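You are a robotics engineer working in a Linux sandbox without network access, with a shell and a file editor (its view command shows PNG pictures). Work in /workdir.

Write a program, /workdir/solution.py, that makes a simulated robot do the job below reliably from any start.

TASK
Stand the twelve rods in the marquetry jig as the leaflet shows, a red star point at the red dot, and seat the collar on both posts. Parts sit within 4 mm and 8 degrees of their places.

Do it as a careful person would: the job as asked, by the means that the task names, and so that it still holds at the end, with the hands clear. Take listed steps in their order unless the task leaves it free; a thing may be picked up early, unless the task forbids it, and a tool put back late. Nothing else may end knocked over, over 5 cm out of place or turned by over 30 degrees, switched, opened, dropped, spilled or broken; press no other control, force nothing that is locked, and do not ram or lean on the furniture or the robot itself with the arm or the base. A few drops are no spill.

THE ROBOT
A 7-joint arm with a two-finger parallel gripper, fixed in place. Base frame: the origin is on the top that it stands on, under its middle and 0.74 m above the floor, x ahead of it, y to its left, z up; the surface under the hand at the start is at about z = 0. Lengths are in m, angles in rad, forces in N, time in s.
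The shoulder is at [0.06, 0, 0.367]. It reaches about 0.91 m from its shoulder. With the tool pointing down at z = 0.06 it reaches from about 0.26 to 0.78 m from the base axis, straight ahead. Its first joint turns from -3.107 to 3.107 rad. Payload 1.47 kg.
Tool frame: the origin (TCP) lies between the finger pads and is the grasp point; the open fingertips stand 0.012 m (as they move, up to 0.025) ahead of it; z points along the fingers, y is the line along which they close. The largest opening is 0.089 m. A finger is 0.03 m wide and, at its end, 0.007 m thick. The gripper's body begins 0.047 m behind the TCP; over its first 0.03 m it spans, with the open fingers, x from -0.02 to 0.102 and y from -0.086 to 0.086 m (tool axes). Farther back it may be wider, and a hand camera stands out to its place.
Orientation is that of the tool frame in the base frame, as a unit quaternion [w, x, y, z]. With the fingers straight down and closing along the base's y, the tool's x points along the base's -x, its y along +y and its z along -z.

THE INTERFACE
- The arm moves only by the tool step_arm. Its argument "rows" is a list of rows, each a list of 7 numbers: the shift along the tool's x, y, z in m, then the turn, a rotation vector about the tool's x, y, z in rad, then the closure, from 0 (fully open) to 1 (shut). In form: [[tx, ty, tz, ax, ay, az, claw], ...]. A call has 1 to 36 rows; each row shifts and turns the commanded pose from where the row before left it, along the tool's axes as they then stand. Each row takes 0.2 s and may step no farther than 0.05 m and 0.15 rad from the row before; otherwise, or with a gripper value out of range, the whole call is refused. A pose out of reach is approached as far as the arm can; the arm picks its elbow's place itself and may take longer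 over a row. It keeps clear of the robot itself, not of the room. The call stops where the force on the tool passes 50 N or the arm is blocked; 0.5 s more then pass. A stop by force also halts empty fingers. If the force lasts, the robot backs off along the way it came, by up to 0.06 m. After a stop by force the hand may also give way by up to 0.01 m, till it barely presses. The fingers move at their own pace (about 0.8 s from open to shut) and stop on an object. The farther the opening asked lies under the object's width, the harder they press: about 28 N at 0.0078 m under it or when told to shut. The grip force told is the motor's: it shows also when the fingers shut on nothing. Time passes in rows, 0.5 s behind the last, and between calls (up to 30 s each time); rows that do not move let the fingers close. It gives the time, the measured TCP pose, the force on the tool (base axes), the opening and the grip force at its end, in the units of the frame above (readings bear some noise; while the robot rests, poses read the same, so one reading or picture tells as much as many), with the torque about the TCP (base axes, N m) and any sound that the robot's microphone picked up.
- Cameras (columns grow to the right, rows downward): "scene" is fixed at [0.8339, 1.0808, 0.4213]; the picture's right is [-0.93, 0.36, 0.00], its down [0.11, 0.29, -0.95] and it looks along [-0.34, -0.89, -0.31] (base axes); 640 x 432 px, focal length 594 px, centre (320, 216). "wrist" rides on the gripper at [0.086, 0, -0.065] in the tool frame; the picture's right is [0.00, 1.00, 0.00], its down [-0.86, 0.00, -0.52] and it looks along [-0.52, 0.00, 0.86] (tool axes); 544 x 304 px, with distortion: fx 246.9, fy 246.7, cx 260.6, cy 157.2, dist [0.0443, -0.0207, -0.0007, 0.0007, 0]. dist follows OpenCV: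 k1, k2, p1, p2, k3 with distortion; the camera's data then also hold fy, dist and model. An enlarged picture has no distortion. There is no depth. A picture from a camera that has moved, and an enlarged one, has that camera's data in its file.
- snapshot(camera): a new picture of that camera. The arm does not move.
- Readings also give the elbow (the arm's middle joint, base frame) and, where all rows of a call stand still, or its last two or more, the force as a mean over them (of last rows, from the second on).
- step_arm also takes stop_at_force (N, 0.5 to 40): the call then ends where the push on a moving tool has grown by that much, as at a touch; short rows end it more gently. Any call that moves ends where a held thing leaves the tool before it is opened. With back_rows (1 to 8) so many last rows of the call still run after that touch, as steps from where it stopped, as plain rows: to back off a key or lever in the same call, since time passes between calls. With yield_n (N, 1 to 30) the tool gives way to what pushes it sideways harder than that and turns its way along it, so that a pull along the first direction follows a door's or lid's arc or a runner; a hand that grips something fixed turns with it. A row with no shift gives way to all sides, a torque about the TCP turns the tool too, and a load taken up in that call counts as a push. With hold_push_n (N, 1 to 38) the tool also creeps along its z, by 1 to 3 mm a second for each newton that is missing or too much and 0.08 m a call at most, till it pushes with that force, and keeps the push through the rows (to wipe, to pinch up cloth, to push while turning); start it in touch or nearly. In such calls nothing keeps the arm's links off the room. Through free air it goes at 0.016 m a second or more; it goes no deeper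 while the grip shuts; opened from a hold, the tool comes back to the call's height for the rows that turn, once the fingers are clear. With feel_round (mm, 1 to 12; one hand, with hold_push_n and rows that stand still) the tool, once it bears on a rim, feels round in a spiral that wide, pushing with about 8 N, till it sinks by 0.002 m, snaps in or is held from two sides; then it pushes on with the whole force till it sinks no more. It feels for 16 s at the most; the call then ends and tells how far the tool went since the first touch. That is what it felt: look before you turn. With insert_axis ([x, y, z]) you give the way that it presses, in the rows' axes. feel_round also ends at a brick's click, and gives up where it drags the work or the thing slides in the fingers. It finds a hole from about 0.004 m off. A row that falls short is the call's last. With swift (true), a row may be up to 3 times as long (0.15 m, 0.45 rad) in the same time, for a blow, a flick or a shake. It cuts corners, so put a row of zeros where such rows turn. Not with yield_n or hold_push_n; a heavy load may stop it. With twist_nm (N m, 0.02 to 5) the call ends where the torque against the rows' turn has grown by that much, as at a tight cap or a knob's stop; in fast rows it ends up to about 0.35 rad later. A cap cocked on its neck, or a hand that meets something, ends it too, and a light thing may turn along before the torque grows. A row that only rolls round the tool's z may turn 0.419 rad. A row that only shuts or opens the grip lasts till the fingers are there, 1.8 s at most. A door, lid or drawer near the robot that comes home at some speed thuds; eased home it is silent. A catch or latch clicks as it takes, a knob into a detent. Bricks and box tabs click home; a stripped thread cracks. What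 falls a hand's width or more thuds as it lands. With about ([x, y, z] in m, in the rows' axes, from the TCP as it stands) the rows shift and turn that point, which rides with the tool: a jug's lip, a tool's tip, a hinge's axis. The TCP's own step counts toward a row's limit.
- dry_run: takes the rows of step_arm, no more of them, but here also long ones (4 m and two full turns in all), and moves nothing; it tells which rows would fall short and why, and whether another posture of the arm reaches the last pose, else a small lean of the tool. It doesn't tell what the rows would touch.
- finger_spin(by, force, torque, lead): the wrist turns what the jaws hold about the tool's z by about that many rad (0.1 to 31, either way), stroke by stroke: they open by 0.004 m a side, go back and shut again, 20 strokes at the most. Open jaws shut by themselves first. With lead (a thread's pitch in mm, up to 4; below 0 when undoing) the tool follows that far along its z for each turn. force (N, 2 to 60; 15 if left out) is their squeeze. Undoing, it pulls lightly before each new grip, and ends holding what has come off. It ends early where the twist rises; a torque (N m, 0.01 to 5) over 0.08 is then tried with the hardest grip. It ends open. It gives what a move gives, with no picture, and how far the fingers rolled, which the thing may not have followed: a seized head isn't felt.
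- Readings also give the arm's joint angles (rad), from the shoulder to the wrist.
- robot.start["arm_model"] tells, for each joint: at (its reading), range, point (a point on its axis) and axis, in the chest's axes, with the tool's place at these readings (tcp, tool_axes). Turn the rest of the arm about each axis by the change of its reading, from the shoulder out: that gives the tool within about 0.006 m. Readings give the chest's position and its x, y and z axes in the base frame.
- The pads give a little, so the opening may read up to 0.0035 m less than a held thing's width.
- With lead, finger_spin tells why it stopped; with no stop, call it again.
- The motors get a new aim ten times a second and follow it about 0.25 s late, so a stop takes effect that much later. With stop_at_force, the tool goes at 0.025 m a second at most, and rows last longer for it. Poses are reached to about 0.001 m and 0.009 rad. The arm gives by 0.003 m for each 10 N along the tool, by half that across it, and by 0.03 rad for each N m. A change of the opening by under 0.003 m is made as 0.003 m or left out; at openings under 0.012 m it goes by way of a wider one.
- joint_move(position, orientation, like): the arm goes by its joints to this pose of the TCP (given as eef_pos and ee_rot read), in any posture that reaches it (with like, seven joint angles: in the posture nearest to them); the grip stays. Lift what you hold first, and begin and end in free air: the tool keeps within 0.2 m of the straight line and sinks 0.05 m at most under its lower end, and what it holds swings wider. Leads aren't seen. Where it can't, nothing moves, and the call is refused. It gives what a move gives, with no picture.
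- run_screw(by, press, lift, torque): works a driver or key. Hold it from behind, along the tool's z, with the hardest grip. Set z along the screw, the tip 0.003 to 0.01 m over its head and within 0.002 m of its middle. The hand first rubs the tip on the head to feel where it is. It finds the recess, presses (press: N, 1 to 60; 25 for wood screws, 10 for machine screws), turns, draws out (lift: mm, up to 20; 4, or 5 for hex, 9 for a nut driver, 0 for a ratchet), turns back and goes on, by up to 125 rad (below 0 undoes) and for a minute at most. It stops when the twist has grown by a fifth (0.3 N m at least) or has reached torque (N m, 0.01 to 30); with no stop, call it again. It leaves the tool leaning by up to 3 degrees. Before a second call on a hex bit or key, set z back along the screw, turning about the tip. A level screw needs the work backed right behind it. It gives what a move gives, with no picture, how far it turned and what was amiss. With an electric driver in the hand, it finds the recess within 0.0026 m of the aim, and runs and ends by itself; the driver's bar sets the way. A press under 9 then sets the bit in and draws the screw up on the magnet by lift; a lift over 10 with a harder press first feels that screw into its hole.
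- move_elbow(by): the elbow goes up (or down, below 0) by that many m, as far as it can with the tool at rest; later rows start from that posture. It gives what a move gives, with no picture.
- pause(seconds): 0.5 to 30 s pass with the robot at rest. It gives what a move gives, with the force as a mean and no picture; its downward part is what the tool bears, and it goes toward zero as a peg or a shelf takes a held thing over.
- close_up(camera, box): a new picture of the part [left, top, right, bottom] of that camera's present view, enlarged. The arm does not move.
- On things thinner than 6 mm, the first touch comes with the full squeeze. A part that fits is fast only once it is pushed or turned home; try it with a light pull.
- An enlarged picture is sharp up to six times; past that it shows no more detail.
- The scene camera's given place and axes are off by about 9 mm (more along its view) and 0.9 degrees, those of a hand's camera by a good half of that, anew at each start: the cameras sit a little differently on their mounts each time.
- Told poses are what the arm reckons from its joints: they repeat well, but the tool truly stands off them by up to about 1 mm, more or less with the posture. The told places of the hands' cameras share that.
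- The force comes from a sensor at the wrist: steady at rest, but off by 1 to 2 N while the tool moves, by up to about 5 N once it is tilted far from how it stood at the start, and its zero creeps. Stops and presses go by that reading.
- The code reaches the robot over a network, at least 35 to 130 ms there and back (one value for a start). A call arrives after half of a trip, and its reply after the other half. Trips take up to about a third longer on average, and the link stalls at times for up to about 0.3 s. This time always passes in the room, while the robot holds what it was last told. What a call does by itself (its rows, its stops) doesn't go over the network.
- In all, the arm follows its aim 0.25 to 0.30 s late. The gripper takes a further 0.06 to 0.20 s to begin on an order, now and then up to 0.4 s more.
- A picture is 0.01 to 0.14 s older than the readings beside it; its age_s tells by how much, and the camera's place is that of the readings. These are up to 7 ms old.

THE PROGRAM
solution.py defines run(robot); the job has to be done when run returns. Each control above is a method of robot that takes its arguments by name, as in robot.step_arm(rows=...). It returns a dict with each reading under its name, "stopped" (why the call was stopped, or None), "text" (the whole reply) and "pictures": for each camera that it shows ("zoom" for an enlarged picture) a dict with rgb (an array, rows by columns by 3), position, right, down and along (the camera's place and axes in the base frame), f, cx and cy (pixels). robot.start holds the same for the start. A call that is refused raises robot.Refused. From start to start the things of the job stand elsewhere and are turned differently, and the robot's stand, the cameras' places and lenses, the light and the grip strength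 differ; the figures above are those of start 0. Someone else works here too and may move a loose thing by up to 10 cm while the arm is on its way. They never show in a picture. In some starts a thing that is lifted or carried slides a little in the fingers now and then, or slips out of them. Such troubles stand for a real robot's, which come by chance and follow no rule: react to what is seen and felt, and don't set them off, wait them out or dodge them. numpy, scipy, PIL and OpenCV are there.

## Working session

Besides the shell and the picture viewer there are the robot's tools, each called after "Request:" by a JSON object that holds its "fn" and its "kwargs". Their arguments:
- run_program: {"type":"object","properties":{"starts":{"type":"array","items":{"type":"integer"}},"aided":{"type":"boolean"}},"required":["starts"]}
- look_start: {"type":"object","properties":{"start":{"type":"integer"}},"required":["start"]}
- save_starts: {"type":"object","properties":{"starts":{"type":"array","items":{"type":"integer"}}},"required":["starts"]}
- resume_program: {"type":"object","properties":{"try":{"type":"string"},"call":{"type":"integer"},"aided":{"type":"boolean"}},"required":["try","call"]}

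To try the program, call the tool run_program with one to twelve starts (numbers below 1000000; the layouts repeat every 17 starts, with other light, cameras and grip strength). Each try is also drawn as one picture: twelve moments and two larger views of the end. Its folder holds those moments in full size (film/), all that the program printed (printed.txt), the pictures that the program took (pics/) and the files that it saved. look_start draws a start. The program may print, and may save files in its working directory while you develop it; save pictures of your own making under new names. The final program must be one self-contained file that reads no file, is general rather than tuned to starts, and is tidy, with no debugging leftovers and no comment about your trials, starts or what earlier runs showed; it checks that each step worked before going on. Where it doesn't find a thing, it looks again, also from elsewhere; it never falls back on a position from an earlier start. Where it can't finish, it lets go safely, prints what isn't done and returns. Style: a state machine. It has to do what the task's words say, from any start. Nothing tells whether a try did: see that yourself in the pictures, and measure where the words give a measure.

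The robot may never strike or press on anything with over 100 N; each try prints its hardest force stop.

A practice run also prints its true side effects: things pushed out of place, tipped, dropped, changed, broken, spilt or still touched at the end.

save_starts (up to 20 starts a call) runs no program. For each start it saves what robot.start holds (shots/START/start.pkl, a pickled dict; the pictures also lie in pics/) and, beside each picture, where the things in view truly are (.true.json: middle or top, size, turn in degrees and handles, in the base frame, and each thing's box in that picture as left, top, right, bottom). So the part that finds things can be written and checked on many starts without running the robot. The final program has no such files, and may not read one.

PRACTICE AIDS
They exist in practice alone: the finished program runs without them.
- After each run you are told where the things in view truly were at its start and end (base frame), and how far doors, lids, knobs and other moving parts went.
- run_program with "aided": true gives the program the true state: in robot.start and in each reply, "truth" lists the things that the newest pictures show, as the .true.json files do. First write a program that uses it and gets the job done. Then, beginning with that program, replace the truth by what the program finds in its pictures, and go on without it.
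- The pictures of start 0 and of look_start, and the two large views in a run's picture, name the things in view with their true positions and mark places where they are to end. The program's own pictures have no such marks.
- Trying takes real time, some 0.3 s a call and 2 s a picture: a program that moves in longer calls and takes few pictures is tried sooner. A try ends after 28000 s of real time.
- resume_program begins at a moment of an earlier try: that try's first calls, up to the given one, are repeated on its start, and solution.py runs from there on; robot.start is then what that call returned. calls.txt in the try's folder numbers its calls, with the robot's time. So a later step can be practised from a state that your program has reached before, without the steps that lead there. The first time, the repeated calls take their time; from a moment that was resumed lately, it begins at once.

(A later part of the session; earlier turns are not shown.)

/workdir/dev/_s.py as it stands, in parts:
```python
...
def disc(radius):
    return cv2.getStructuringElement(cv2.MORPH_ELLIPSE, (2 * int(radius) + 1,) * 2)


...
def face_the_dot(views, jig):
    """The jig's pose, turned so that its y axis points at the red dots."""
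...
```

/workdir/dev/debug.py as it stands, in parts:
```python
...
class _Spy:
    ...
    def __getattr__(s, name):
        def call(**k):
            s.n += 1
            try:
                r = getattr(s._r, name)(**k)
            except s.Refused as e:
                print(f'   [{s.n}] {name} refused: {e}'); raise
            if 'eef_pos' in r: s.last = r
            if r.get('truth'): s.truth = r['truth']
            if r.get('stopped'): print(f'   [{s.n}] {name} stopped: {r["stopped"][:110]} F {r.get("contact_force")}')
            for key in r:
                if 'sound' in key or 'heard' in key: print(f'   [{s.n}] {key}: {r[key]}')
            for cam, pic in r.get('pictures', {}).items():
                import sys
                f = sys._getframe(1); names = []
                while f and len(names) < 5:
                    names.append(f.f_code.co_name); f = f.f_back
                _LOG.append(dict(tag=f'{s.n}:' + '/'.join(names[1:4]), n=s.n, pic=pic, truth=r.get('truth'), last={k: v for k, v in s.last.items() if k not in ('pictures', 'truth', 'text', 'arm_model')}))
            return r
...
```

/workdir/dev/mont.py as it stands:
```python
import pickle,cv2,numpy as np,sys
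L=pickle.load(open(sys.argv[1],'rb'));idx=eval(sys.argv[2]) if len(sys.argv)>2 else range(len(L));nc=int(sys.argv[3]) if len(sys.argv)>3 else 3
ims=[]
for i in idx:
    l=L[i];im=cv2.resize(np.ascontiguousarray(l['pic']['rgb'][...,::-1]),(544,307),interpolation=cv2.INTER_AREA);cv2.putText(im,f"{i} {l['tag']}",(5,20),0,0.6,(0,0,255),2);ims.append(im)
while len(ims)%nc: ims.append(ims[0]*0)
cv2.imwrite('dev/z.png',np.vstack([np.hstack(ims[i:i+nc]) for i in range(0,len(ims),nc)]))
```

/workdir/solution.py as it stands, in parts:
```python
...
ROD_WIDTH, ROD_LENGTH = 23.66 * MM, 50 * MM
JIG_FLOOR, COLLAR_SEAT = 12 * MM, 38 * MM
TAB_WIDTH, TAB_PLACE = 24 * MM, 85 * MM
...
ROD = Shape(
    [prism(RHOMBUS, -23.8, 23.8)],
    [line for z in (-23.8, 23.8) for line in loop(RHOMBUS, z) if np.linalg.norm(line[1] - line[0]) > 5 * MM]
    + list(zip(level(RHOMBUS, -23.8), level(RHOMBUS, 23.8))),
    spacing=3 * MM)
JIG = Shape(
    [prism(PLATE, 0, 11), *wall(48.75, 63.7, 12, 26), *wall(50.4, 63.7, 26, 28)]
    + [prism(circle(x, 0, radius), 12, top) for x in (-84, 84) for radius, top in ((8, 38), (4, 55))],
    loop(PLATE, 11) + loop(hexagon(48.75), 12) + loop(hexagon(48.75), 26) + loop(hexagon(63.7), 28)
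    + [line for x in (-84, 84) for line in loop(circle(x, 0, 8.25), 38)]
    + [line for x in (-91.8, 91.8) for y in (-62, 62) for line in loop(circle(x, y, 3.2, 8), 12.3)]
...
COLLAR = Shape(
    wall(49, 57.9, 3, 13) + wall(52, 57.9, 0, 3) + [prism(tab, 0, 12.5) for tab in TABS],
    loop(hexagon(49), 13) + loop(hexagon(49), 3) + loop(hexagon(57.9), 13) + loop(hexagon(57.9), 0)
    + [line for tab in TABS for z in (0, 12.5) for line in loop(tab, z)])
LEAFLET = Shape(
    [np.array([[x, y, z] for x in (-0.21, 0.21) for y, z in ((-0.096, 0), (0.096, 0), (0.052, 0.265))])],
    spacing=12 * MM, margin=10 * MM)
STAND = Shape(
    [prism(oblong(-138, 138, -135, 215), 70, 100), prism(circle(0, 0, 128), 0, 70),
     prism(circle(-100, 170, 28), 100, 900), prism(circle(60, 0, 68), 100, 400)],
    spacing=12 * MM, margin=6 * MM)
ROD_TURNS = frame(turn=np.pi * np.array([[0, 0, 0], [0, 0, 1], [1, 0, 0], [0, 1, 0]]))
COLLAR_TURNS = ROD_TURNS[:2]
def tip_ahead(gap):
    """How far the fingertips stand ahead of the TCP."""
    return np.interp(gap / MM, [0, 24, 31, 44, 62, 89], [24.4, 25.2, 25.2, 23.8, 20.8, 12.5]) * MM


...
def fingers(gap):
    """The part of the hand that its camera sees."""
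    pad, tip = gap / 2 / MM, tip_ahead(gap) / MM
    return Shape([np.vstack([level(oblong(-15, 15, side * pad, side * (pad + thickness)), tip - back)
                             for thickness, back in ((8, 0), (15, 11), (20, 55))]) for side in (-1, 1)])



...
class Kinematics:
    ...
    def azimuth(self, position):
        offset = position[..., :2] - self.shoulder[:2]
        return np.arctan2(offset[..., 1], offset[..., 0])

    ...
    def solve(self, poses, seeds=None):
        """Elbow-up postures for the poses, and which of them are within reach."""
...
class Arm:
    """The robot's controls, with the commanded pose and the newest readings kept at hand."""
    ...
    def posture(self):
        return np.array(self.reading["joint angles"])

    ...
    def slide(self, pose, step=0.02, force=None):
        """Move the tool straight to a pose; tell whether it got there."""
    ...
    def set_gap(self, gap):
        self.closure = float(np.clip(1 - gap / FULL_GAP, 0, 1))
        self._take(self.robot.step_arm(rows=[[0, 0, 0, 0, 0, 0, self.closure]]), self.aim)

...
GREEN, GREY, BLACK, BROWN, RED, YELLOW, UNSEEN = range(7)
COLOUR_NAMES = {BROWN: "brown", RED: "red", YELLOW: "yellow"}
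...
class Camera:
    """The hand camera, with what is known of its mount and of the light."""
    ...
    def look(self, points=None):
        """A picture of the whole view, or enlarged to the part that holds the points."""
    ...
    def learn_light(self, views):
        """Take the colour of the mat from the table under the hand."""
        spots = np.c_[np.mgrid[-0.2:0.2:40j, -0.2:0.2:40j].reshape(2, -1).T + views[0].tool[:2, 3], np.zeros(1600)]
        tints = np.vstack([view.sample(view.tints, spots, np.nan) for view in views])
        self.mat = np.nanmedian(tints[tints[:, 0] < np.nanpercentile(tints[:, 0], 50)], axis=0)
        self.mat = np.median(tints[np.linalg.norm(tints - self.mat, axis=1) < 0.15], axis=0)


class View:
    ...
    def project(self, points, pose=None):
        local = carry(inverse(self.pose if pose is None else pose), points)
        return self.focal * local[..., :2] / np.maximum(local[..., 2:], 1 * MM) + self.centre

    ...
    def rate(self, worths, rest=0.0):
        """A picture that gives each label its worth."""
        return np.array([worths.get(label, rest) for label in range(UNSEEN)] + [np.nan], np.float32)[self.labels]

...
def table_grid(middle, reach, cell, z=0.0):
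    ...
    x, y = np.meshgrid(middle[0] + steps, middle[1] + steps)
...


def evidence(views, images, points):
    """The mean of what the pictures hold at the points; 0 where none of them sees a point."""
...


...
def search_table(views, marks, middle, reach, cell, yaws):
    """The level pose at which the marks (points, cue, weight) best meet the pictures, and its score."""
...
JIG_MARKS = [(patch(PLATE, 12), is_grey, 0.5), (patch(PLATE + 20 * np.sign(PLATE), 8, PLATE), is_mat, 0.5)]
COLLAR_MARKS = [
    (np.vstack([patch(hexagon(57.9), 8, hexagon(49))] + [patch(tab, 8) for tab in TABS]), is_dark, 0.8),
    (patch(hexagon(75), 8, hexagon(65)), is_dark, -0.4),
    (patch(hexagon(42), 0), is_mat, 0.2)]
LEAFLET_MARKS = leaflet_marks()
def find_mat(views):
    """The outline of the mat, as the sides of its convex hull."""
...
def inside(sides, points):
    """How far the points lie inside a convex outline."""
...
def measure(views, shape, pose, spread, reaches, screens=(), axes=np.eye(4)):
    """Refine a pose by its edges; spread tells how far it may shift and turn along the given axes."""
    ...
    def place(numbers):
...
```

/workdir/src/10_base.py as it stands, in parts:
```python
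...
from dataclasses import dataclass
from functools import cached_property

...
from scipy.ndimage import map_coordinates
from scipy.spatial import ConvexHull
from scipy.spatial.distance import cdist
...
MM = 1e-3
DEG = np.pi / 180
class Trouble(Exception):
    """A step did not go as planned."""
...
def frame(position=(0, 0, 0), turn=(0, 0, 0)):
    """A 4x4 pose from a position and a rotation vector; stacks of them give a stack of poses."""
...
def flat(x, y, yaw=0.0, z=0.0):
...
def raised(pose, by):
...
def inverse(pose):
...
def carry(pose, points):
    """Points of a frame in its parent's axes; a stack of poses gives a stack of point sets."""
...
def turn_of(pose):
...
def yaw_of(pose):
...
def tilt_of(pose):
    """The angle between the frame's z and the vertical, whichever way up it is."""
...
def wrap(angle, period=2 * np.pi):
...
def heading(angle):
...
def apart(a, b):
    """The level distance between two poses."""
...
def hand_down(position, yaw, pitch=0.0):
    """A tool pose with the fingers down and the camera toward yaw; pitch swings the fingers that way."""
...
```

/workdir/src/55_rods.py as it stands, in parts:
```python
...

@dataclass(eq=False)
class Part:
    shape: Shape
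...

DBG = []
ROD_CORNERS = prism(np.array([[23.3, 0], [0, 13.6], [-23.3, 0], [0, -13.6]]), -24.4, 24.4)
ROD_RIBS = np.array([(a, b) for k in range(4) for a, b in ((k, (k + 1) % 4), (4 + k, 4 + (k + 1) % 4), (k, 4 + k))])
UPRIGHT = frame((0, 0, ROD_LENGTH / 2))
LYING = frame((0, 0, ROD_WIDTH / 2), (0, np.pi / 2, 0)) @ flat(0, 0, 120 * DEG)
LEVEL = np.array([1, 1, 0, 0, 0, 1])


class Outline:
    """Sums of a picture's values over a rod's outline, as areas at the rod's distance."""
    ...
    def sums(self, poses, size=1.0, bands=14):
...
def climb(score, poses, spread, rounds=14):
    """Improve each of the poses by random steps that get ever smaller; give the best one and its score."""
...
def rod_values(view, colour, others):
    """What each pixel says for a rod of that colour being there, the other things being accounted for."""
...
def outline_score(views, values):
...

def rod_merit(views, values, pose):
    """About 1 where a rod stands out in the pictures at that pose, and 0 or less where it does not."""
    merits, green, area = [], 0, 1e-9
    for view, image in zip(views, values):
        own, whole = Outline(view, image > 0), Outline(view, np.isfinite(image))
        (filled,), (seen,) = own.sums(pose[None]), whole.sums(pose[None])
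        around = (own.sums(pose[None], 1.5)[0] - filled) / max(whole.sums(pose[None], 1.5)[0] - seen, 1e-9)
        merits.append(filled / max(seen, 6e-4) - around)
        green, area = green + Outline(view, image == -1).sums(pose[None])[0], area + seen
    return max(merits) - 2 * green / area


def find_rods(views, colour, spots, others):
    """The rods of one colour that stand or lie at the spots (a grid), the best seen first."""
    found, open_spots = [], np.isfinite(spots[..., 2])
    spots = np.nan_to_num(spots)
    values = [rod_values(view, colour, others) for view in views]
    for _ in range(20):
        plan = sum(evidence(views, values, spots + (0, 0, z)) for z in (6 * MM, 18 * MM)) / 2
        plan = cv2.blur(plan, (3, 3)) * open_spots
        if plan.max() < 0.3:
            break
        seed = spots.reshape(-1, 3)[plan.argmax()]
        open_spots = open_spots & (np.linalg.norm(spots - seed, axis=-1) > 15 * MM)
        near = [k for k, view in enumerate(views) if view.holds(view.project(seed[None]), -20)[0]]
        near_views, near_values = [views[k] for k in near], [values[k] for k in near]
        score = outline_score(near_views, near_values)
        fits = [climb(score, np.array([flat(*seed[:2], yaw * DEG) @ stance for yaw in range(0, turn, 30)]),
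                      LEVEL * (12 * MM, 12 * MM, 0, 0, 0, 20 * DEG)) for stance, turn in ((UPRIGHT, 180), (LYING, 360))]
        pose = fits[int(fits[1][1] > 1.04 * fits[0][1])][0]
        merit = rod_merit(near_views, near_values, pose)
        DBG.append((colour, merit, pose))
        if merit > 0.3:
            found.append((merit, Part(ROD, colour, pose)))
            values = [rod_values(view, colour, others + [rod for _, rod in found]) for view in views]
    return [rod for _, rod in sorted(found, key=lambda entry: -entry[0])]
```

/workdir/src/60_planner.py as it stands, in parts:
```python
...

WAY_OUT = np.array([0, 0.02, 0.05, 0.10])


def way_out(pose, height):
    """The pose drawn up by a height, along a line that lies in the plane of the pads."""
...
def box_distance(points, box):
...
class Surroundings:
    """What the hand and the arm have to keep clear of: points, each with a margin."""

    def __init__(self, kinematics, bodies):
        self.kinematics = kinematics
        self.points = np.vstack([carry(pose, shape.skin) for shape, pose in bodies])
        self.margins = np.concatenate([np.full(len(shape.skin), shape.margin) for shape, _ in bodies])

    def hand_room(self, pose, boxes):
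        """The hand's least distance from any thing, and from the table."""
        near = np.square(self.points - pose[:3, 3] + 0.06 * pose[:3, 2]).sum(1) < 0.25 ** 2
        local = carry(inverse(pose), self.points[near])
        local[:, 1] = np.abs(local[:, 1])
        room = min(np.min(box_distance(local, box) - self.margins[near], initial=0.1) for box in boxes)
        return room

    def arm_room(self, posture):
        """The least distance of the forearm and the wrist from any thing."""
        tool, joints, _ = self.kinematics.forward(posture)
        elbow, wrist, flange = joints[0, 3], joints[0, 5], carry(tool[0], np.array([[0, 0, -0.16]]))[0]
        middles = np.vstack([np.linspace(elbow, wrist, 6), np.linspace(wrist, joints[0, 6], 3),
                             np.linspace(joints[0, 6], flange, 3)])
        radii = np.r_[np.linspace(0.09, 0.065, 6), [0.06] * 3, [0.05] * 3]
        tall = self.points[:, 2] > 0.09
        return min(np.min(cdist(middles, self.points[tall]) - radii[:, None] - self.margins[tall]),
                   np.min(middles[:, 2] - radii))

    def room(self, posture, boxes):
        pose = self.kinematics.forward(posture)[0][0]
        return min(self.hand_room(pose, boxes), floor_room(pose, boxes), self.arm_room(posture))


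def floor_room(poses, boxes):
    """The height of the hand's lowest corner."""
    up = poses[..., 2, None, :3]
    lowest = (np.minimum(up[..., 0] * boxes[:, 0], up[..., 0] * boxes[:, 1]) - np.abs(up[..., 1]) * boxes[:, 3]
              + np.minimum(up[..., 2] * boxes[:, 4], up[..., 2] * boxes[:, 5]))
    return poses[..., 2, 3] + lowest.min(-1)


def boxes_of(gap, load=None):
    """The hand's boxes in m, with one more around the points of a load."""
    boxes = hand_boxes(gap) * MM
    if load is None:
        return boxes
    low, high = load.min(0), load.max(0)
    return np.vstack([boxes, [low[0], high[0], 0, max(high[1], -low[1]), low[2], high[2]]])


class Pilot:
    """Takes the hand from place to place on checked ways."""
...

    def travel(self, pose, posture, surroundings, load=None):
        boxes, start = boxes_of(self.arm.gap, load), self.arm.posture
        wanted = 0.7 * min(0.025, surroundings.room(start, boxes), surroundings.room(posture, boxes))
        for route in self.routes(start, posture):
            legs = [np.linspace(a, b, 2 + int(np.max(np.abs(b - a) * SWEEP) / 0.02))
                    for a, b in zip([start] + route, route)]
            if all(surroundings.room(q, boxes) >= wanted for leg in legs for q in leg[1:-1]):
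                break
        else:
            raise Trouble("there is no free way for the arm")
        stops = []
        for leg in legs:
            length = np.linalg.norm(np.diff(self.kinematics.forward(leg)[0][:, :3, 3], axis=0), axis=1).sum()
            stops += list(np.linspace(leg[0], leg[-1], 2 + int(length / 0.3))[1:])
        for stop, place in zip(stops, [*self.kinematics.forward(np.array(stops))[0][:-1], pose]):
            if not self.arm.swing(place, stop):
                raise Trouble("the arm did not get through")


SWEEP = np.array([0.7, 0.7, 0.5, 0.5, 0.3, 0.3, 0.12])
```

```bash
cd /workdir; python3 - <<'E'
s=open('src/55_rods.py').read()
a=s.index('def rod_merit(')
s=s[:a].replace("DBG = []\n","")+'''def rod_merit(views, values, pose):
    """About 1 where a rod stands out in the pictures at that pose, and 0 or less where it does not."""
    merits, green, area = [], 0, 1e-9
    for view, image in zip(views, values):
        own, whole = Outline(view, image > 0), Outline(view, np.isfinite(image))
        (filled,), (seen,) = own.sums(pose[None]), whole.sums(pose[None])
        around = (own.sums(pose[None], 1.5)[0] - filled) / max(whole.sums(pose[None], 1.5)[0] - seen, 1e-9)
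        merits.append(filled / max(seen, 8e-4) - around)
        green, area = green + Outline(view, image == -1).sums(pose[None])[0], area + seen
    return max(merits) - 2 * green / area


def share_seen(views, values, pose):
    """The largest share of a rod's outline that any of the pictures shows."""
    shares = [0]
    for view, image in zip(views, values):
        if view.holds(view.project(carry(pose, ROD_CORNERS))).all():
            seen, whole = (Outline(view, mask).sums(pose[None])[0] for mask in (np.isfinite(image), np.ones_like(image)))
            shares.append(seen / whole)
    return max(shares)


def find_rods(views, colour, spots, others):
    """The rods of one colour that stand or lie at the spots (a grid, NaN where ruled out), the best seen first."""
    found, open_spots = [], np.isfinite(spots[..., 2])
    spots = np.nan_to_num(spots)
    values = [rod_values(view, colour, others) for view in views]
    for _ in range(24):
        plan = sum(evidence(views, values, spots + (0, 0, z)) for z in (6 * MM, 18 * MM)) / 2
        plan = cv2.blur(plan, (3, 3)) * open_spots
        if plan.max() < 0.35:
            break
        seed = spots.reshape(-1, 3)[plan.argmax()]
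        open_spots = open_spots & (np.linalg.norm(spots - seed, axis=-1) > 15 * MM)
        near = [k for k, view in enumerate(views) if view.holds(view.project(seed[None]), -40)[0]] or [0]
        near_views, near_values = [views[k] for k in near], [values[k] for k in near]
        score = outline_score(near_views, near_values)
        fits = [climb(score, np.array([flat(*seed[:2], yaw * DEG) @ stance for yaw in range(0, turn, 30)]),
                      LEVEL * (12 * MM, 12 * MM, 0, 0, 0, 20 * DEG)) for stance, turn in ((UPRIGHT, 180), (LYING, 360))]
        pose = fits[int(fits[1][1] > 1.04 * fits[0][1])][0]
        merit = rod_merit(near_views, near_values, pose)
        if merit > FAIR_MERIT and share_seen(near_views, near_values, pose) > 0.6:
            found.append((merit, Part(ROD, colour, pose)))
            values = [rod_values(view, colour, others + [rod for _, rod in found]) for view in views]
    return [rod for _, rod in sorted(found, key=lambda entry: -entry[0])]


'''
s=s.replace("LEVEL = np.array([1, 1, 0, 0, 0, 1])\n","LEVEL = np.array([1, 1, 0, 0, 0, 1])\nFAIR_MERIT = 0.35\n")
open('src/55_rods.py','w').write(s)

s=open('src/60_planner.py').read()
s=s.replace('''    def __init__(self, kinematics, bodies):
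        self.kinematics = kinematics
        self.points = np.vstack([carry(pose, shape.skin) for shape, pose in bodies])
        self.margins = np.concatenate([np.full(len(shape.skin), shape.margin) for shape, _ in bodies])

    def hand_room(self, pose, boxes):
        """The hand's least distance from any thing, and from the table."""
        near = np.square(self.points - pose[:3, 3] + 0.06 * pose[:3, 2]).sum(1) < 0.25 ** 2
        local = carry(inverse(pose), self.points[near])
        local[:, 1] = np.abs(local[:, 1])
        room = min(np.min(box_distance(local, box) - self.margins[near], initial=0.1) for box in boxes)
        return room
''','''    def __init__(self, kinematics, parts):
        self.kinematics = kinematics
        self.points = np.vstack([carry(part.pose, part.shape.skin) for part in parts])
        self.margins = np.concatenate([np.full(len(part.shape.skin), part.shape.margin) for part in parts])
        self.tall = self.points[:, 2] > 0.09

    def hand_room(self, pose, boxes):
        """The hand's least distance from any thing, up to 5 cm."""
        local = (self.points - pose[:3, 3]) @ pose[:3, :3]
        local[:, 1] = np.abs(local[:, 1])
        near = np.all((local > boxes[:, 0::2].min(0) - 0.06) & (local < boxes[:, 1::2].max(0) + 0.06), axis=1)
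        local, margins = local[near], self.margins[near]
        return min(np.min(box_distance(local, box) - margins, initial=0.05) for box in boxes)
''')
s=s.replace('''        tall = self.points[:, 2] > 0.09
        return min(np.min(cdist(middles, self.points[tall]) - radii[:, None] - self.margins[tall]),''','''        return min(np.min(cdist(middles, self.points[self.tall]) - radii[:, None] - self.margins[self.tall]),''')
s=s.replace('''        return min(self.hand_room(pose, boxes), floor_room(pose, boxes), self.arm_room(posture))
''','''        return min(self.hand_room(pose, boxes), floor_room(pose, boxes), self.arm_room(posture))

    def efforts(self, poses, gap, least):
        """How awkward it is to work at each tool pose: infinite where the hand cannot get in with that least room."""
        boxes, efforts = boxes_of(gap), np.full(len(poses), np.inf)
        postures, workable = self.kinematics.solve(poses)
        entries, enterable = self.kinematics.solve(way_out(poses, ENTRY), postures)
        for k in np.flatnonzero(workable & enterable & (floor_room(poses, boxes) > 1 * MM)):
            room = min(self.hand_room(poses[k], boxes), floor_room(poses[k], boxes[2:]))
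            if room > least and min(self.arm_room(postures[k]), self.arm_room(entries[k])) > 5 * MM:
                room = min(room, *(self.hand_room(way_out(poses[k], up), boxes) for up in (0.015, 0.035, 0.06, ENTRY)))
                if room > least:
                    efforts[k] = lean_effort(poses[k]) + 2 * max(0, 1 - (room - least) / 0.012) ** 2
        return efforts


def lean_effort(poses):
    return np.where(poses[..., 2, 2] < -0.2, 2 * (1 + poses[..., 2, 2]), np.inf)
''')
s=s.replace("WAY_OUT = np.array([0, 0.02, 0.05, 0.10])\n","ENTRY = 0.10\nSWEEP = np.array([0.7, 0.7, 0.5, 0.5, 0.3, 0.3, 0.12])\n")
s=s.replace("\n\nSWEEP = np.array([0.7, 0.7, 0.5, 0.5, 0.3, 0.3, 0.12])\n\n\n","\n\n")
s=s.replace('''    def travel(self, pose, posture, surroundings, load=None):
        boxes, start = boxes_of(self.arm.gap, load), self.arm.posture
''','''    def travel(self, pose, surroundings, load=None):
        (posture,), (reachable,) = self.kinematics.solve(pose)
        if not reachable:
            raise Trouble("a pose is out of reach")
        boxes, start = boxes_of(self.arm.gap, load), self.arm.posture
''')
open('src/60_planner.py','w').write(s)
E
cat > src/65_grips.py <<'E'
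# ---------------------------------------------------------------- grips

@dataclass
class Grip:
    """Ways to hold a part across one width: tool poses in the part's frame, each with a cost."""
    width: float
    opening: float
    grasps: np.ndarray
    costs: np.ndarray


def grasp(across, along, tip, width):
    """The tool pose that closes along `across` and points along `along`, its fingertips at `tip`."""
    pose = frame(tip - tip_ahead(width) * along)
    pose[:3, :3] = np.column_stack([np.cross(across, along), across, along])
    return pose


def make_grip(width, play, rated_grasps):
    grasps, costs = zip(*rated_grasps)
    return Grip(width, width + play, np.array(grasps), np.array(costs))


def top_grip(play):
    """Two faces near either end of a rod, the fingers along it."""
    up = np.array([0, 0, 1.0])
    return make_grip(ROD_WIDTH, play, [
        (turn @ grasp(across, -up, (ROD_LENGTH / 2 - GRIP_DEPTH) * up + shift * np.cross(across, up), ROD_WIDTH),
         abs(shift) * 30) for turn in ROD_TURNS for across in (heading(60 * DEG), heading(120 * DEG))
        for shift in (-3 * MM, 0, 3 * MM)])


def side_grip(width, play, angles, cost):
    """Two opposite faces or edges of a rod, the fingers at any slant to it."""
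    axis, rated = np.array([0, 0, 1.0]), []
    core = np.mgrid[-6:6:7j, -24:24:25j].reshape(2, -1).T * MM
    for angle, slant, height, bite in product(angles, range(0, 360, 15), (-12, 0, 12), (-13, -9, -5, 0, 8)):
        across = heading(angle * DEG)
        sideways = np.cross(across, axis)
        along = np.sin(slant * DEG) * sideways - np.cos(slant * DEG) * axis
        pose = grasp(across, along, height * MM * axis + bite * MM * along, width)
        x, _, z = carry(inverse(pose), core @ [sideways, axis]).T
        under_pad = np.mean((np.abs(x) < 15 * MM) & (z < tip_ahead(width)) & (z > 0))
        if under_pad > 0.06 and z.min() > -25 * MM:
            rated.append((pose, cost + max(0, 1 - under_pad / 0.4)))
    return make_grip(width, play, rated)


def end_grip():
    """The two end faces of a rod."""
    return make_grip(ROD_LENGTH, 14 * MM, [
        (grasp(np.array([0, 0, side]), heading(angle * DEG), bite * MM * heading(angle * DEG), ROD_LENGTH), -bite / 30)
        for side, angle, bite in product((-1.0, 1.0), range(0, 360, 15), (-2, 3, 8))])


def tab_grip():
    """The sides of either of the collar's tabs."""
    rated = []
    for turn, side, slant in product(COLLAR_TURNS, (-1.0, 1.0), np.array([-30, -15, 0, 15, 30]) * DEG):
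        along = np.array([np.sin(slant), 0, -np.cos(slant)])
        tip = np.array([TAB_PLACE, 0, 2 * MM + 15 * MM * abs(np.sin(slant))])
        rated.append((turn @ grasp(np.array([0, side, 0]), along, tip, TAB_WIDTH), abs(slant) + 0.3 * (side < 0)))
    return make_grip(TAB_WIDTH, 14 * MM, rated)


GRIP_DEPTH = 12 * MM
RELEASE_PLAY = 6 * MM
TOP_GRIPS = [top_grip(16 * MM), top_grip(8 * MM)]
SIDE_GRIPS = [side_grip(ROD_WIDTH, 16 * MM, (60, 120, 240, 300), 0), side_grip(45.8 * MM, 16 * MM, (0, 180), 0.7),
              side_grip(27.3 * MM, 14 * MM, (90, 270), 1.2), side_grip(ROD_WIDTH, 7 * MM, (60, 120, 240, 300), 0.8)]
END_GRIP, TAB_GRIP = end_grip(), tab_grip()


@dataclass
class Move:
    """One part taken with one grasp and let go at a goal: a slot of the jig, or a place on the mat."""
    part: Part
    grip: Grip
    grasp: np.ndarray
    goal: np.ndarray
    effort: float
    slot: int = None


def best_goal(surroundings, grip, grasps, costs, goals, in_jig):
    """The least awkward pair of a grasp and a goal, as (effort, grasp, goal)."""
    pairs = list(product(range(len(grasps)), goals))
    chosen, poses = np.array([k for k, _ in pairs]), np.array([goal @ grasps[k] for k, goal in pairs])
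    costs, gap = costs[chosen], grip.width + RELEASE_PLAY
    if in_jig and grip is not TAB_GRIP:
        lifts = np.maximum(0, JIG_FLOOR + ROD_LENGTH + 1.5 * MM - floor_room(poses, boxes_of(gap)))
        poses = np.vstack([poses, frame(np.outer(lifts, (0, 0, 1))) @ poses])
        chosen, costs = np.r_[chosen, chosen], np.r_[costs, np.where(lifts < 0.022, costs + 2.5, np.inf)]
    usable = np.isfinite(costs + lean_effort(poses))
    if not usable.any():
        return np.inf, None, None
    chosen, poses = chosen[usable], poses[usable]
    efforts = costs[usable] + surroundings.efforts(poses, gap, 0.7 * MM if in_jig else 4 * MM)
    best = efforts.argmin()
    return efforts[best], grasps[chosen[best]], poses[best] @ inverse(grasps[chosen[best]])


def best_move(surroundings, part, grip, goals, slot=None):
    """The least awkward way to bring a part to one of the goals with that grip, or None."""
    picks = part.pose @ grip.grasps
    guesses = grip.costs + lean_effort(picks) + lean_effort(goals[:, None] @ grip.grasps).min(0)
    guesses[floor_room(picks, boxes_of(grip.opening)) < 1 * MM] = np.inf
    order = np.argsort(guesses)[:np.isfinite(guesses).sum()]
    for first in range(0, len(order), 48):
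        batch = order[first:first + 48]
        costs = grip.costs[batch] + surroundings.efforts(picks[batch], grip.opening, 2 * MM)
        kept = np.argsort(costs + guesses[batch])[:min(np.isfinite(costs).sum(), 12 if slot is not None else 4)]
        if len(kept):
            effort, chosen, goal = best_goal(surroundings, grip, grip.grasps[batch[kept]], costs[kept], goals,
                                             slot is not None)
            if np.isfinite(effort):
                return Move(part, grip, chosen, goal, effort, slot)
    return None


E
cat > src/70_bench.py <<'E'
# ---------------------------------------------------------------- the bench

LATTICE = 28 * MM


def rod_slot(colour, degrees):
    """Brown rods lie across the hexagon's corners; red and yellow ones are the star's points."""
    radius, turn = (1.5 * LATTICE, 90) if colour == BROWN else (LATTICE * np.sqrt(3) / 2, 0)
    return colour, flat(*radius * heading(degrees * DEG)[:2], (degrees + turn) * DEG, JIG_FLOOR + ROD_LENGTH / 2)


# The leaflet's steps in their order. The jig's x runs through the posts and its y toward the red dot.
SLOTS = ([rod_slot(BROWN, degrees) for degrees in (300, 240, 180, 0, 60, 120)]
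         + [rod_slot(RED, degrees) for degrees in (90, 210, 330)]
         + [rod_slot(YELLOW, degrees) for degrees in (30, 150, 270)]
         + [(BLACK, frame((0, 0, COLLAR_SEAT)))])


class Bench:
    """What is known of the table and the things on it."""

    def __init__(self, kinematics, mat, jig, leaflet):
        self.kinematics, self.mat = kinematics, mat
        self.jig, self.leaflet = Part(JIG, GREY, jig), Part(LEAFLET, GREY, leaflet)
        self.stand = Part(STAND, BLACK, np.eye(4))
        self.loose, self.seated = [], {}
        self.spots = None

    def things(self, without=None):
        parts = [self.jig, self.leaflet, self.stand, *self.loose, *self.seated.values()]
        return [part for part in parts if part is not without]

    def screens(self, without=None):
        return [part for part in self.things(without) if part is not self.jig]

    def surroundings(self, without=None):
        return Surroundings(self.kinematics, self.things(without))

    def slot_pose(self, slot):
        return self.jig.pose @ SLOTS[slot][1]

    def next_slot(self):
        return next((slot for slot in range(len(SLOTS)) if slot not in self.seated), None)

    def missing(self, colour):
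        known = sum(part.colour == colour for part in [*self.loose, *self.seated.values()])
        return sum(wanted == colour for wanted, _ in SLOTS) - known

    def map_spots(self, views):
        """Mark where rods may be: on the mat, and away from anything too big to be a rod."""
        cell = 4 * MM
        self.spots = table_grid(self.jig.pose[:2, 3], 0.64, cell)
        wooden = [view.rate({BROWN: 1, RED: 1, YELLOW: 1, GREEN: -1}) for view in views]
        wooden = np.uint8(evidence(views, wooden, self.spots + (0, 0, 0.015)) > 0.3)
        wooden = cv2.morphologyEx(wooden * (inside(self.mat, self.spots) > 0), cv2.MORPH_OPEN, disc(0.03 / cell))
        self.spots[(cv2.dilate(wooden, disc(0.06 / cell)) > 0) | (inside(self.mat, self.spots) < 0.015)] = np.nan

    def free_places(self, part, count):
        """Roomy, easily reached places on the mat, those near the part first."""
        spots = self.spots[::5, ::5].reshape(-1, 3)
        spots = spots[inside(self.mat, spots) > 0.08]
        room = cKDTree(self.surroundings(part).points[:, :2]).query(spots[:, :2])[0]
        costs = (np.linalg.norm(spots - part.pose[:3, 3], axis=1) + 8 * np.maximum(0, 0.1 - room)
                 + 10 * np.maximum(0, np.abs(self.kinematics.radius(spots) - 0.47) - 0.1))
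        places = []
        for spot in spots[np.argsort(costs)]:
            if all(np.linalg.norm(spot - place) > 0.08 for place in places):
                places.append(spot)
            if len(places) == count:
                break
        return places

    def review(self, views):
        """Bring the loose parts up to date with new pictures."""
        for part in [part for part in self.loose if part.shape is ROD]:
            values = [rod_values(view, part.colour, self.screens(part)) for view in views]
            if share_seen(views, values, part.pose) > 0.7:
                part.pose, _ = climb(outline_score(views, values), part.pose[None],
                                     LEVEL * (3 * MM, 3 * MM, 0, 0, 0, 10 * DEG), rounds=8)
                if rod_merit(views, values, part.pose) < FAIR_MERIT:
                    self.loose.remove(part)
        for colour in (YELLOW, RED, BROWN):
            if self.missing(colour) > 0:
                self.loose += find_rods(views, colour, self.spots, self.screens())[:self.missing(colour)]

    def find_collar(self, views, middle, reach):
        self.loose = [part for part in self.loose if part.shape is not COLLAR]
        pose, score = search_table(views, COLLAR_MARKS, middle, reach, 4 * MM, np.arange(0, 180, 5) * DEG)
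        if score > 0.5:
            pose, _ = search_table(views, COLLAR_MARKS, pose[:2, 3], 0.008, 1 * MM, yaw_of(pose) + np.arange(-5, 6) * DEG)
            self.loose.append(Part(COLLAR, BLACK, pose))


E
cat > src/80_job.py <<'E'
# ---------------------------------------------------------------- the job

class Job:
    """The state machine: each state is a method that returns the next state."""

    def __init__(self, robot):
        self.arm = Arm(robot)
        self.kinematics = self.arm.kinematics
        self.camera, self.pilot = Camera(self.arm), Pilot(self.arm)
        self.bench = self.move = None
        self.views = []
        self.setbacks = 0

    def run(self):
        state = self.survey
        while state is not None:
            try:
                state = state()
            except Trouble as trouble:
                print(f"Setback: {trouble}.")
                return

    # -- looking

    def look_round(self, position, rolls, surroundings):
        """Pictures all round from one place, the wrist turning under it."""
        views, side = [], np.sign(self.arm.posture[6]) or 1
        for roll in rolls:
            self.pilot.travel(hand_down(position, self.kinematics.azimuth(position) - side * roll), surroundings)
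            views.append(self.camera.look())
        return views

    def look_at(self, points, distance, roll, pitch=0.0):
        """A picture of the points from about that distance, with about that roll of the wrist."""
        middle, surroundings = points.mean(0), self.bench.surroundings()
        for farther, turn, lean in product((0, 0.05, 0.12), (0, 0.5, -0.5, 1.2, -1.2), (pitch, 0.4, -0.3)):
            pose = hand_down(middle, self.kinematics.azimuth(middle) - roll - turn, lean)
            pose = pose @ frame(-carry(self.camera.on_tool, np.array([[0, 0, distance + farther]]))[0])
            (posture,), (reachable,) = self.kinematics.solve(pose)
            if reachable and surroundings.room(posture, boxes_of(self.arm.gap)) > 0.03:
                self.pilot.travel(pose, surroundings)
                return self.camera.look(points)
        raise Trouble("there is no place to look from")

    # -- states

    def survey(self):
        """Find the mat, the jig and the leaflet from high above the table."""
        above = np.r_[self.arm.pose[:2, 3], 0.52]
        self.arm.slide(raised(self.arm.pose, max(0, 0.4 - self.arm.pose[2, 3])), step=0.04)
        self.views = self.look_round(above, (2.4, 0.8, -0.8, -2.4),
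                                     Surroundings(self.kinematics, [Part(STAND, BLACK, np.eye(4))]))
        self.camera.learn_light(self.views)
        jig, jig_score = search_table(self.views, JIG_MARKS, (0.2, 0), 0.7, 6 * MM, np.arange(0, 180, 5) * DEG)
        leaflet, leaflet_score = search_table(self.views, LEAFLET_MARKS, jig[:2, 3], 0.6, 8 * MM,
                                              np.arange(0, 360, 3) * DEG)
        if min(jig_score, leaflet_score) < 0.5:
            raise Trouble("the jig and the leaflet are not both in view")
        self.bench = Bench(self.kinematics, find_mat(self.views), jig, leaflet)
        return self.calibrate

    def calibrate(self):
        """Measure the jig and the camera's mount."""
        jig, side = self.bench.jig, np.sign(self.arm.posture[6])
        views = [self.look_at(carry(jig.pose, 1.15 * JIG.corners), distance, side * roll, pitch * DEG)
                 for roll, distance, pitch in ((2.4, 0.42, -12), (1.2, 0.29, 0), (0, 0.38, 15), (-1.2, 0.28, 0),
                                               (-2.4, 0.32, 0))]
        pose, self.camera.mount, support = calibrate(views, jig.pose)
        if support < 0.6:
            raise Trouble("the jig's edges do not fit the pictures")
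        jig.pose = face_the_dot(views, pose)
        return self.search

    def search(self):
        """Find the loose parts from above the jig."""
        bench = self.bench
        views = self.look_round(bench.jig.pose[:3, 3] + (0, 0, 0.4), (2.5, 1.25, 0, -1.25, -2.5), bench.surroundings())
        views, self.views = views + self.views, []
        if bench.spots is None:
            bench.map_spots(views)
        bench.leaflet.pose, _ = search_table(views, LEAFLET_MARKS, bench.leaflet.pose[:2, 3], 0.03, 3 * MM,
                                             yaw_of(bench.leaflet.pose) + np.arange(-4, 5) * DEG)
        bench.find_collar(views, bench.jig.pose[:2, 3], 0.65)
        bench.review(views)
        return self.choose

    def choose(self):
        """Plan the next move toward filling the next slot."""
        bench = self.bench
        slot = bench.next_slot()
        if slot is None:
            return self.finish
        parts = [part for part in bench.loose if part.colour == SLOTS[slot][0]]
        if not parts:
            return self.search
        parts.sort(key=lambda part: apart(part.pose, bench.jig.pose))
        self.move = self.straight_move(parts, slot) or self.staging_move(parts)
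        if self.move is None:
            raise Trouble("no part can be gripped")
        return self.approach

    def straight_move(self, parts, slot):
        for part in parts:
            grips, turns = (TOP_GRIPS, ROD_TURNS) if part.shape is ROD else ([TAB_GRIP], COLLAR_TURNS)
            for grip in grips:
                move = best_move(self.bench.surroundings(part), part, grip, self.bench.slot_pose(slot) @ turns, slot)
                if move:
                    return move
        return None

    def staging_goals(self, part, stances):
        return np.array([flat(*place[:2], yaw * DEG) @ stance for place in self.bench.free_places(part, 2)
                         for yaw in range(0, 360, 45) for stance in stances])

    def staging_move(self, parts):
        for part in parts:
            surroundings = self.bench.surroundings(part)
            moves = [best_move(surroundings, part, grip, self.staging_goals(part, UPRIGHT @ ROD_TURNS[::2]))
                     for grip in SIDE_GRIPS]
            if any(moves):
                return min(filter(None, moves), key=lambda move: move.effort)
        return None

    def sight(self, part):
        """Measure a loose part from where the hand is; tell whether it is still where it was."""
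        bench, before = self.bench, part.pose
        view = self.camera.look(carry(before, part.shape.corners + 0.02 * np.sign(part.shape.corners)))
        if part.shape is ROD:
            bench.review([view])
        if part not in bench.loose:
            return False
        part.pose, support = measure([view], part.shape, part.pose, LEVEL * (3 * MM, 3 * MM, 0, 0, 0, 5 * DEG),
                                     (4, 2, 1, 0.7) if part.shape is COLLAR else (1.5, 1, 0.7), bench.screens(part))
        self.note("sight", part, support)
        return support > 0.4 and apart(part.pose, before) < 8 * MM

    def note(self, *things):
        pass

    def approach(self):
        """Bring the open fingers over the part, measuring it on the way."""
        move = self.move
        self.arm.set_gap(move.grip.opening)
        self.pilot.travel(way_out(move.part.pose @ move.grasp, ENTRY), self.bench.surroundings())
        if not self.sight(move.part):
            return self.choose
        pose = move.part.pose @ move.grasp
        top = carry(move.part.pose, move.part.shape.corners)[:, 2].max()
        self.arm.slide(way_out(pose, top + 0.012 - floor_room(pose, boxes_of(move.grip.opening))), force=8)
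        if not self.sight(move.part):
            self.arm.slide(way_out(pose, ENTRY))
            return self.choose
        return self.take

    def take(self):
        """Grip the part and lift it."""
        arm, move = self.arm, self.move
        pose = move.part.pose @ move.grasp
        if not arm.slide(pose, step=5 * MM, force=5):
            raise Trouble("the fingers met something")
        arm.set_gap(move.grip.width - 10 * MM)
        if not self.holds():
            raise Trouble("the grip missed")
        self.bench.loose.remove(move.part)
        arm.slide(way_out(pose, ENTRY))
        return self.bring

    def holds(self):
        return -4 * MM < self.arm.gap - self.move.grip.width < 2 * MM

    def gauge(self):
        """Measure how the part sits in the fingers."""
        move, tool = self.move, self.arm.pose
        pose = tool @ inverse(move.grasp)
        view = self.camera.look(carry(pose, move.part.shape.corners + 0.01 * np.sign(move.part.shape.corners)))
        spread = np.array([2 * MM, 0.5 * MM, 1 * MM, 0.5 * DEG, 2 * DEG, 1 * DEG])
        pose, support = measure([view], move.part.shape, pose, spread, (3, 2, 1, 0.7), axes=tool)
        self.note("gauge", pose, support)
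        move.grasp = inverse(pose) @ tool

    def bring(self):
        """Carry the part to just above its goal."""
        move = self.move
        if not self.holds():
            raise Trouble("the part slipped out")
        load = carry(inverse(move.grasp), move.part.shape.corners)
        self.pilot.travel(raised(move.goal @ move.grasp, ENTRY), self.bench.surroundings(), load)
        if not self.holds():
            raise Trouble("the part slipped out")
        return self.set_down

    def set_down(self):
        """Lower the part to its goal and let go."""
        arm, move = self.arm, self.move
        bottom = carry(move.goal, move.part.shape.corners)[:, 2].min()
        clear = (JIG_FLOOR + ROD_LENGTH - bottom if move.slot is not None else 0)
        arm.slide(raised(move.goal @ move.grasp, clear + 0.02))
        self.gauge()
        pose = move.goal @ move.grasp
        arm.slide(raised(pose, clear + 4 * MM), step=5 * MM)
        done = (arm.slide(raised(pose, max(0, clear - 6 * MM)), step=2 * MM, force=5)
                and arm.slide(pose, step=4 * MM, force=5))
        self.note("lowered", done, pose)
        arm.set_gap(move.grip.width + RELEASE_PLAY)
        arm.slide(way_out(arm.aim, 0.02), step=5 * MM)
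        arm.slide(way_out(pose, ENTRY))
        return self.check

    def check(self):
        move, bench = self.move, self.bench
        part = move.part
        part.pose = move.goal if move.slot is None else bench.slot_pose(move.slot)
        if move.slot is None:
            bench.loose.append(part)
        else:
            bench.seated[move.slot] = part
        view = self.camera.look(carry(bench.jig.pose, JIG.corners) if move.slot is not None else None)
        self.note("check", part, view)
        return self.choose

    def finish(self):
        points = carry(self.bench.jig.pose, JIG.corners)
        for roll in (1.5, -1.5):
            self.look_at(points, 0.3, roll)
        print("Done.")


def run(robot):
    Job(robot).run()
E
sed -i 's/^from functools import cached_property/from functools import cached_property\nfrom itertools import product/; s/^from scipy.spatial import ConvexHull/from scipy.spatial import ConvexHull, cKDTree/' src/10_base.py
python3 - <<'E'
s=open('/workdir/src/65_grips.py').read()
s=s.replace("GRIP_DEPTH = 12 * MM\nRELEASE_PLAY = 6 * MM\n","")
s=s.replace("@dataclass\nclass Grip:","GRIP_DEPTH = 12 * MM\nRELEASE_PLAY = 6 * MM\n\n\n@dataclass\nclass Grip:")
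open('/workdir/src/65_grips.py','w').write(s)
E
cat > dev/hooks.py <<'E'

# ---- development only: print what the states do
def _truth_near(pose, name):
    T = [t for t in (SPY.truth or []) if name in t['name']]
    return min(T, key=lambda t: np.linalg.norm(np.array(t['centre']) - pose[:3, 3]), default=None)
def _diff(part, pose):
    t = _truth_near(pose, COLOUR_NAMES.get(part.colour, 'collar'))
    if t is None: return 'no truth'
    c = pose[:3, 3] + (pose[:3, 2] * 0.0065 if part.shape is COLLAR else 0)
    return f"truth-own {np.round((np.array(t['centre']) - c) * 1e3, 1)} yaw {wrap(t['yaw'] * DEG - yaw_of(pose), np.pi) / DEG:.1f} tilt {t['tilt']}"
def _note(self, what, *a):
    m = self.move
    if what == 'sight':
        print(f'   [{SPY.n}|{len(_LOG) - 1}] sight sup {a[1]:.2f}', _diff(a[0], a[0].pose))
    elif what == 'gauge':
        new = inverse(self.arm.pose) @ a[0]; old = inverse(m.grasp)
        print(f'   [{SPY.n}|{len(_LOG) - 1}] gauge sup {a[1]:.2f} shift {np.round((new[:3, 3] - old[:3, 3]) * 1e3, 1)} turn {np.round(turn_of(new @ inverse(old)) / DEG, 1)} gap {self.arm.gap}', _diff(m.part, a[0]))
    elif what == 'lowered':
        print(f'   [{SPY.n}] lowered {a[0]} off {np.round((self.arm.pose[:3, 3] - a[1][:3, 3]) * 1e3, 1)} F {self.arm.reading["contact_force"]}')
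    elif what == 'check':
        print(f'   [{SPY.n}|{len(_LOG) - 1}] check', _diff(a[0], a[0].pose), *a[2:])
    else:
        print(f'   [{SPY.n}|{len(_LOG) - 1}]', what, *a)
Job.note = _note
def _wrap_state(name):
    f = getattr(Job, name)
    def g(self):
        global JOB
        JOB = self
        r = f(self); m = self.move
        if name == 'choose' and r.__name__ == 'approach':
            p = m.part.pose @ m.grasp
            print(f'[{SPY.n}] t={SPY.last["time"]:.0f} slot {m.slot} {COLOUR_NAMES.get(m.part.colour, "collar")} at {np.round(m.part.pose[:3, 3], 3)} tilt {tilt_of(m.part.pose) / DEG:.0f} -> {np.round(m.goal[:3, 3], 3)} w {m.grip.width * 1e3:.0f}/{m.grip.opening * 1e3:.0f} lean {tilt_of(p) / DEG:.0f}/{tilt_of(m.goal @ m.grasp) / DEG:.0f} effort {m.effort:.1f}')
        elif name in ('survey', 'calibrate', 'search'):
            b = self.bench
            print(f'[{SPY.n}] {name}: jig {np.round(b.jig.pose[:2, 3], 4)} {yaw_of(b.jig.pose) / DEG:.2f} mount {np.round(self.camera.mount[:3, 3] * 1e3, 1)} missing', [b.missing(c) for c in (BROWN, RED, YELLOW, BLACK)])
        return r
    g.__name__ = name
    setattr(Job, name, g)
for _n in ('survey', 'calibrate', 'search', 'choose'): _wrap_state(_n)
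def _world():
    j = globals().get('JOB')
    if not j or not j.bench: return None
    b = j.bench; m = j.move
    return dict(mount=j.camera.mount, mat=j.camera.mat, sides=b.mat, jig=b.jig.pose, leaflet=b.leaflet.pose, loose=[(p.colour, p.pose) for p in b.loose], seated={k: (p.colour, p.pose) for k, p in b.seated.items()},
                move=m and dict(colour=m.part.colour, pose=m.part.pose, grasp=m.grasp, goal=m.goal, slot=m.slot, width=m.grip.width))
E
sed -i "s/pic=pic, truth=r.get('truth'),/pic=pic, truth=r.get('truth'), world=globals().get('_world', lambda: None)(),/" dev/debug.py
cat > dev/mk.sh <<'E'
cd /workdir
if [ "$1" = clean ]; then cat src/*.py > solution.py; else cat src/*.py dev/hooks.py dev/debug.py > solution.py; fi
python3 -c "import time;t=time.time();import solution;print('import ok',round(time.time()-t,1))"
E
sh dev/mk.sh
```

```text
import ok 0.9
```

Request:
{"fn": "run_program", "kwargs": {"starts": [0], "aided": true}}

```text
start 0: the program ran to its end; ended at 114 s after 74 calls; force stops 0; side effects: none; picture: runs/012_start0/film.png
truly, at the start (base frame, m): red marquetry rod middle [0.611, 0.288, 0.025], turned 178.0 degrees; yellow marquetry rod middle [0.261, 0.191, 0.025], turned 151.0 degrees; red marquetry rod middle [0.781, 0.219, 0.025], turned -160.0 degrees; yellow marquetry rod middle [0.741, 0.449, 0.025], turned -90.0 degrees; red marquetry rod middle [0.39, 0.067, 0.025], turned -8.0 degrees; yellow marquetry rod middle [0.399, -0.107, 0.025], turned -146.0 degrees; brown marquetry rod middle [0.511, 0.347, 0.025], turned -91.0 degrees; brown marquetry rod middle [0.68, 0.171, 0.025], turned 169.0 degrees; brown marquetry rod middle [0.66, 0.343, 0.025], turned -31.0 degrees; brown marquetry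 rod middle [0.411, 0.211, 0.025], turned -150.0 degrees; brown marquetry rod middle [0.189, 0.062, 0.025], turned -92.0 degrees; brown marquetry rod middle [0.385, -0.037, 0.025], turned -150.0 degrees; clamping collar middle [0.461, -0.212, 0.007], turned -124.0 degrees
truly, at the end (base frame, m): red marquetry rod middle [0.611, 0.288, 0.025], turned 178.0 degrees; yellow marquetry rod middle [0.261, 0.191, 0.025], turned 151.0 degrees; red marquetry rod middle [0.781, 0.219, 0.025], turned -160.0 degrees; yellow marquetry rod middle [0.741, 0.449, 0.025], turned -90.0 degrees; red marquetry rod middle [0.39, 0.067, 0.025], turned -8.0 degrees; yellow marquetry rod middle [0.399, -0.107, 0.025], turned -146.0 degrees; brown marquetry rod middle [0.511, 0.347, 0.025], turned -91.0 degrees; brown marquetry rod middle [0.514, 0.097, 0.037], turned 4.0 degrees; brown marquetry rod middle [0.66, 0.343, 0.025], turned -31.0 degrees; brown marquetry rod middle [0.546, 0.119, 0.037], turned -105.0 degrees; brown marquetry rod middle [0.189, 0.062, 0.025], turned -92.0 degrees; brown marquetry rod middle [0.419, -0.056, 0.012], turned -132.0 degrees; clamping collar middle [0.461, -0.212, 0.007], turned -124.0 degrees; leaflet middle [0.78, -0.003, 0.133], turned -141.0 degrees
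[9] survey: jig [0.512 0.126] 45.00 mount [0. 0. 0.] missing [6, 3, 3, 1]
[20] calibrate: jig [0.5054 0.1306] 44.87 mount [10.1  0.9 -2.2] missing [6, 3, 3, 1]
[30] search: jig [0.5054 0.1306] 44.87 mount [10.1  0.9 -2.2] missing [0, 0, 0, 0]
[30] t=35 slot 0 brown at [0.411 0.21  0.025] tilt 0 -> [0.546 0.12  0.037] w 24/40 lean 0/0 effort 0.0
   [33|15] sight sup 0.86 truth-own [-0.7 -0.4  0. ] yaw 0.5 tilt 0
   [35|16] sight sup 0.86 truth-own [-0.6 -0.8  0. ] yaw 0.7 tilt 0
   [41|17] gauge sup 0.98 shift [0.4 0.1 0.3] turn [-0.   0.  -0.1] gap 0.0235 truth-own [-0.9 -1.3 -0.2] yaw -0.1 tilt 0
   [44] lowered True off [-0.3 -0.1  0.2] F [-0.2, 0.0, -0.2]
   [48|18] check truth-own [-1.  -0.7 -0. ] yaw 0.1 tilt 0
[48] t=72 slot 1 brown at [0.68  0.169 0.025] tilt 0 -> [0.516 0.09  0.037] w 24/40 lean 0/0 effort 0.1
   [51|19] sight sup 0.98 truth-own [1.1 0.4 0. ] yaw 0.2 tilt 0
   [53|20] sight sup 0.89 truth-own [1.7 0.3 0. ] yaw 0.4 tilt 0
   [59|21] gauge sup 0.79 shift [0.7 0.1 0.6] turn [0.3 0.5 0.1] gap 0.0235 truth-own [-0.7 -1.4  0.1] yaw 0.2 tilt 1
   [62] step_arm stopped: stopped in row 10: the force on the tool changed by as much as was asked; the commanded pose now lies on the r F [-0.2, 0.3, 0.1]
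   [62] lowered False off [ 0.7  0.8 12.3] F [-0.2, 0.3, 0.1]
   [66|22] check truth-own [-2.2  7.  -0. ] yaw -10.9 tilt 0
[66] t=100 slot 2 brown at [ 0.385 -0.039  0.025] tilt 0 -> [0.476 0.101 0.037] w 24/40 lean 0/0 effort 0.3
   [69|23] sight sup 0.89 truth-own [-0.1  1.5  0. ] yaw 0.2 tilt 0
   [71|24] sight sup 0.93 truth-own [0.  1.3 0. ] yaw 0.2 tilt 0
   [74] step_arm stopped: stopped in row 4: the held thing left the tool; the commanded pose is now the measured one F [-0.3, 0.2, -0.4]
Setback: the part slipped out.
real 81 s, cpu 10 s
```

```bash
cd /workdir; python3 dev/mont.py runs/012_start0/log.pkl "[15,16,17,18,20,21,22,23,24]" 3; tail -8 runs/012_start0/calls.txt | cut -c1-260
```

```text
67 100.9 s step_arm
68 105.8 s joint_move
69 105.9 s close_up
70 109.7 s step_arm
71 109.8 s close_up
72 111.5 s step_arm
73 112.9 s step_arm
74 114.2 s step_arm
```

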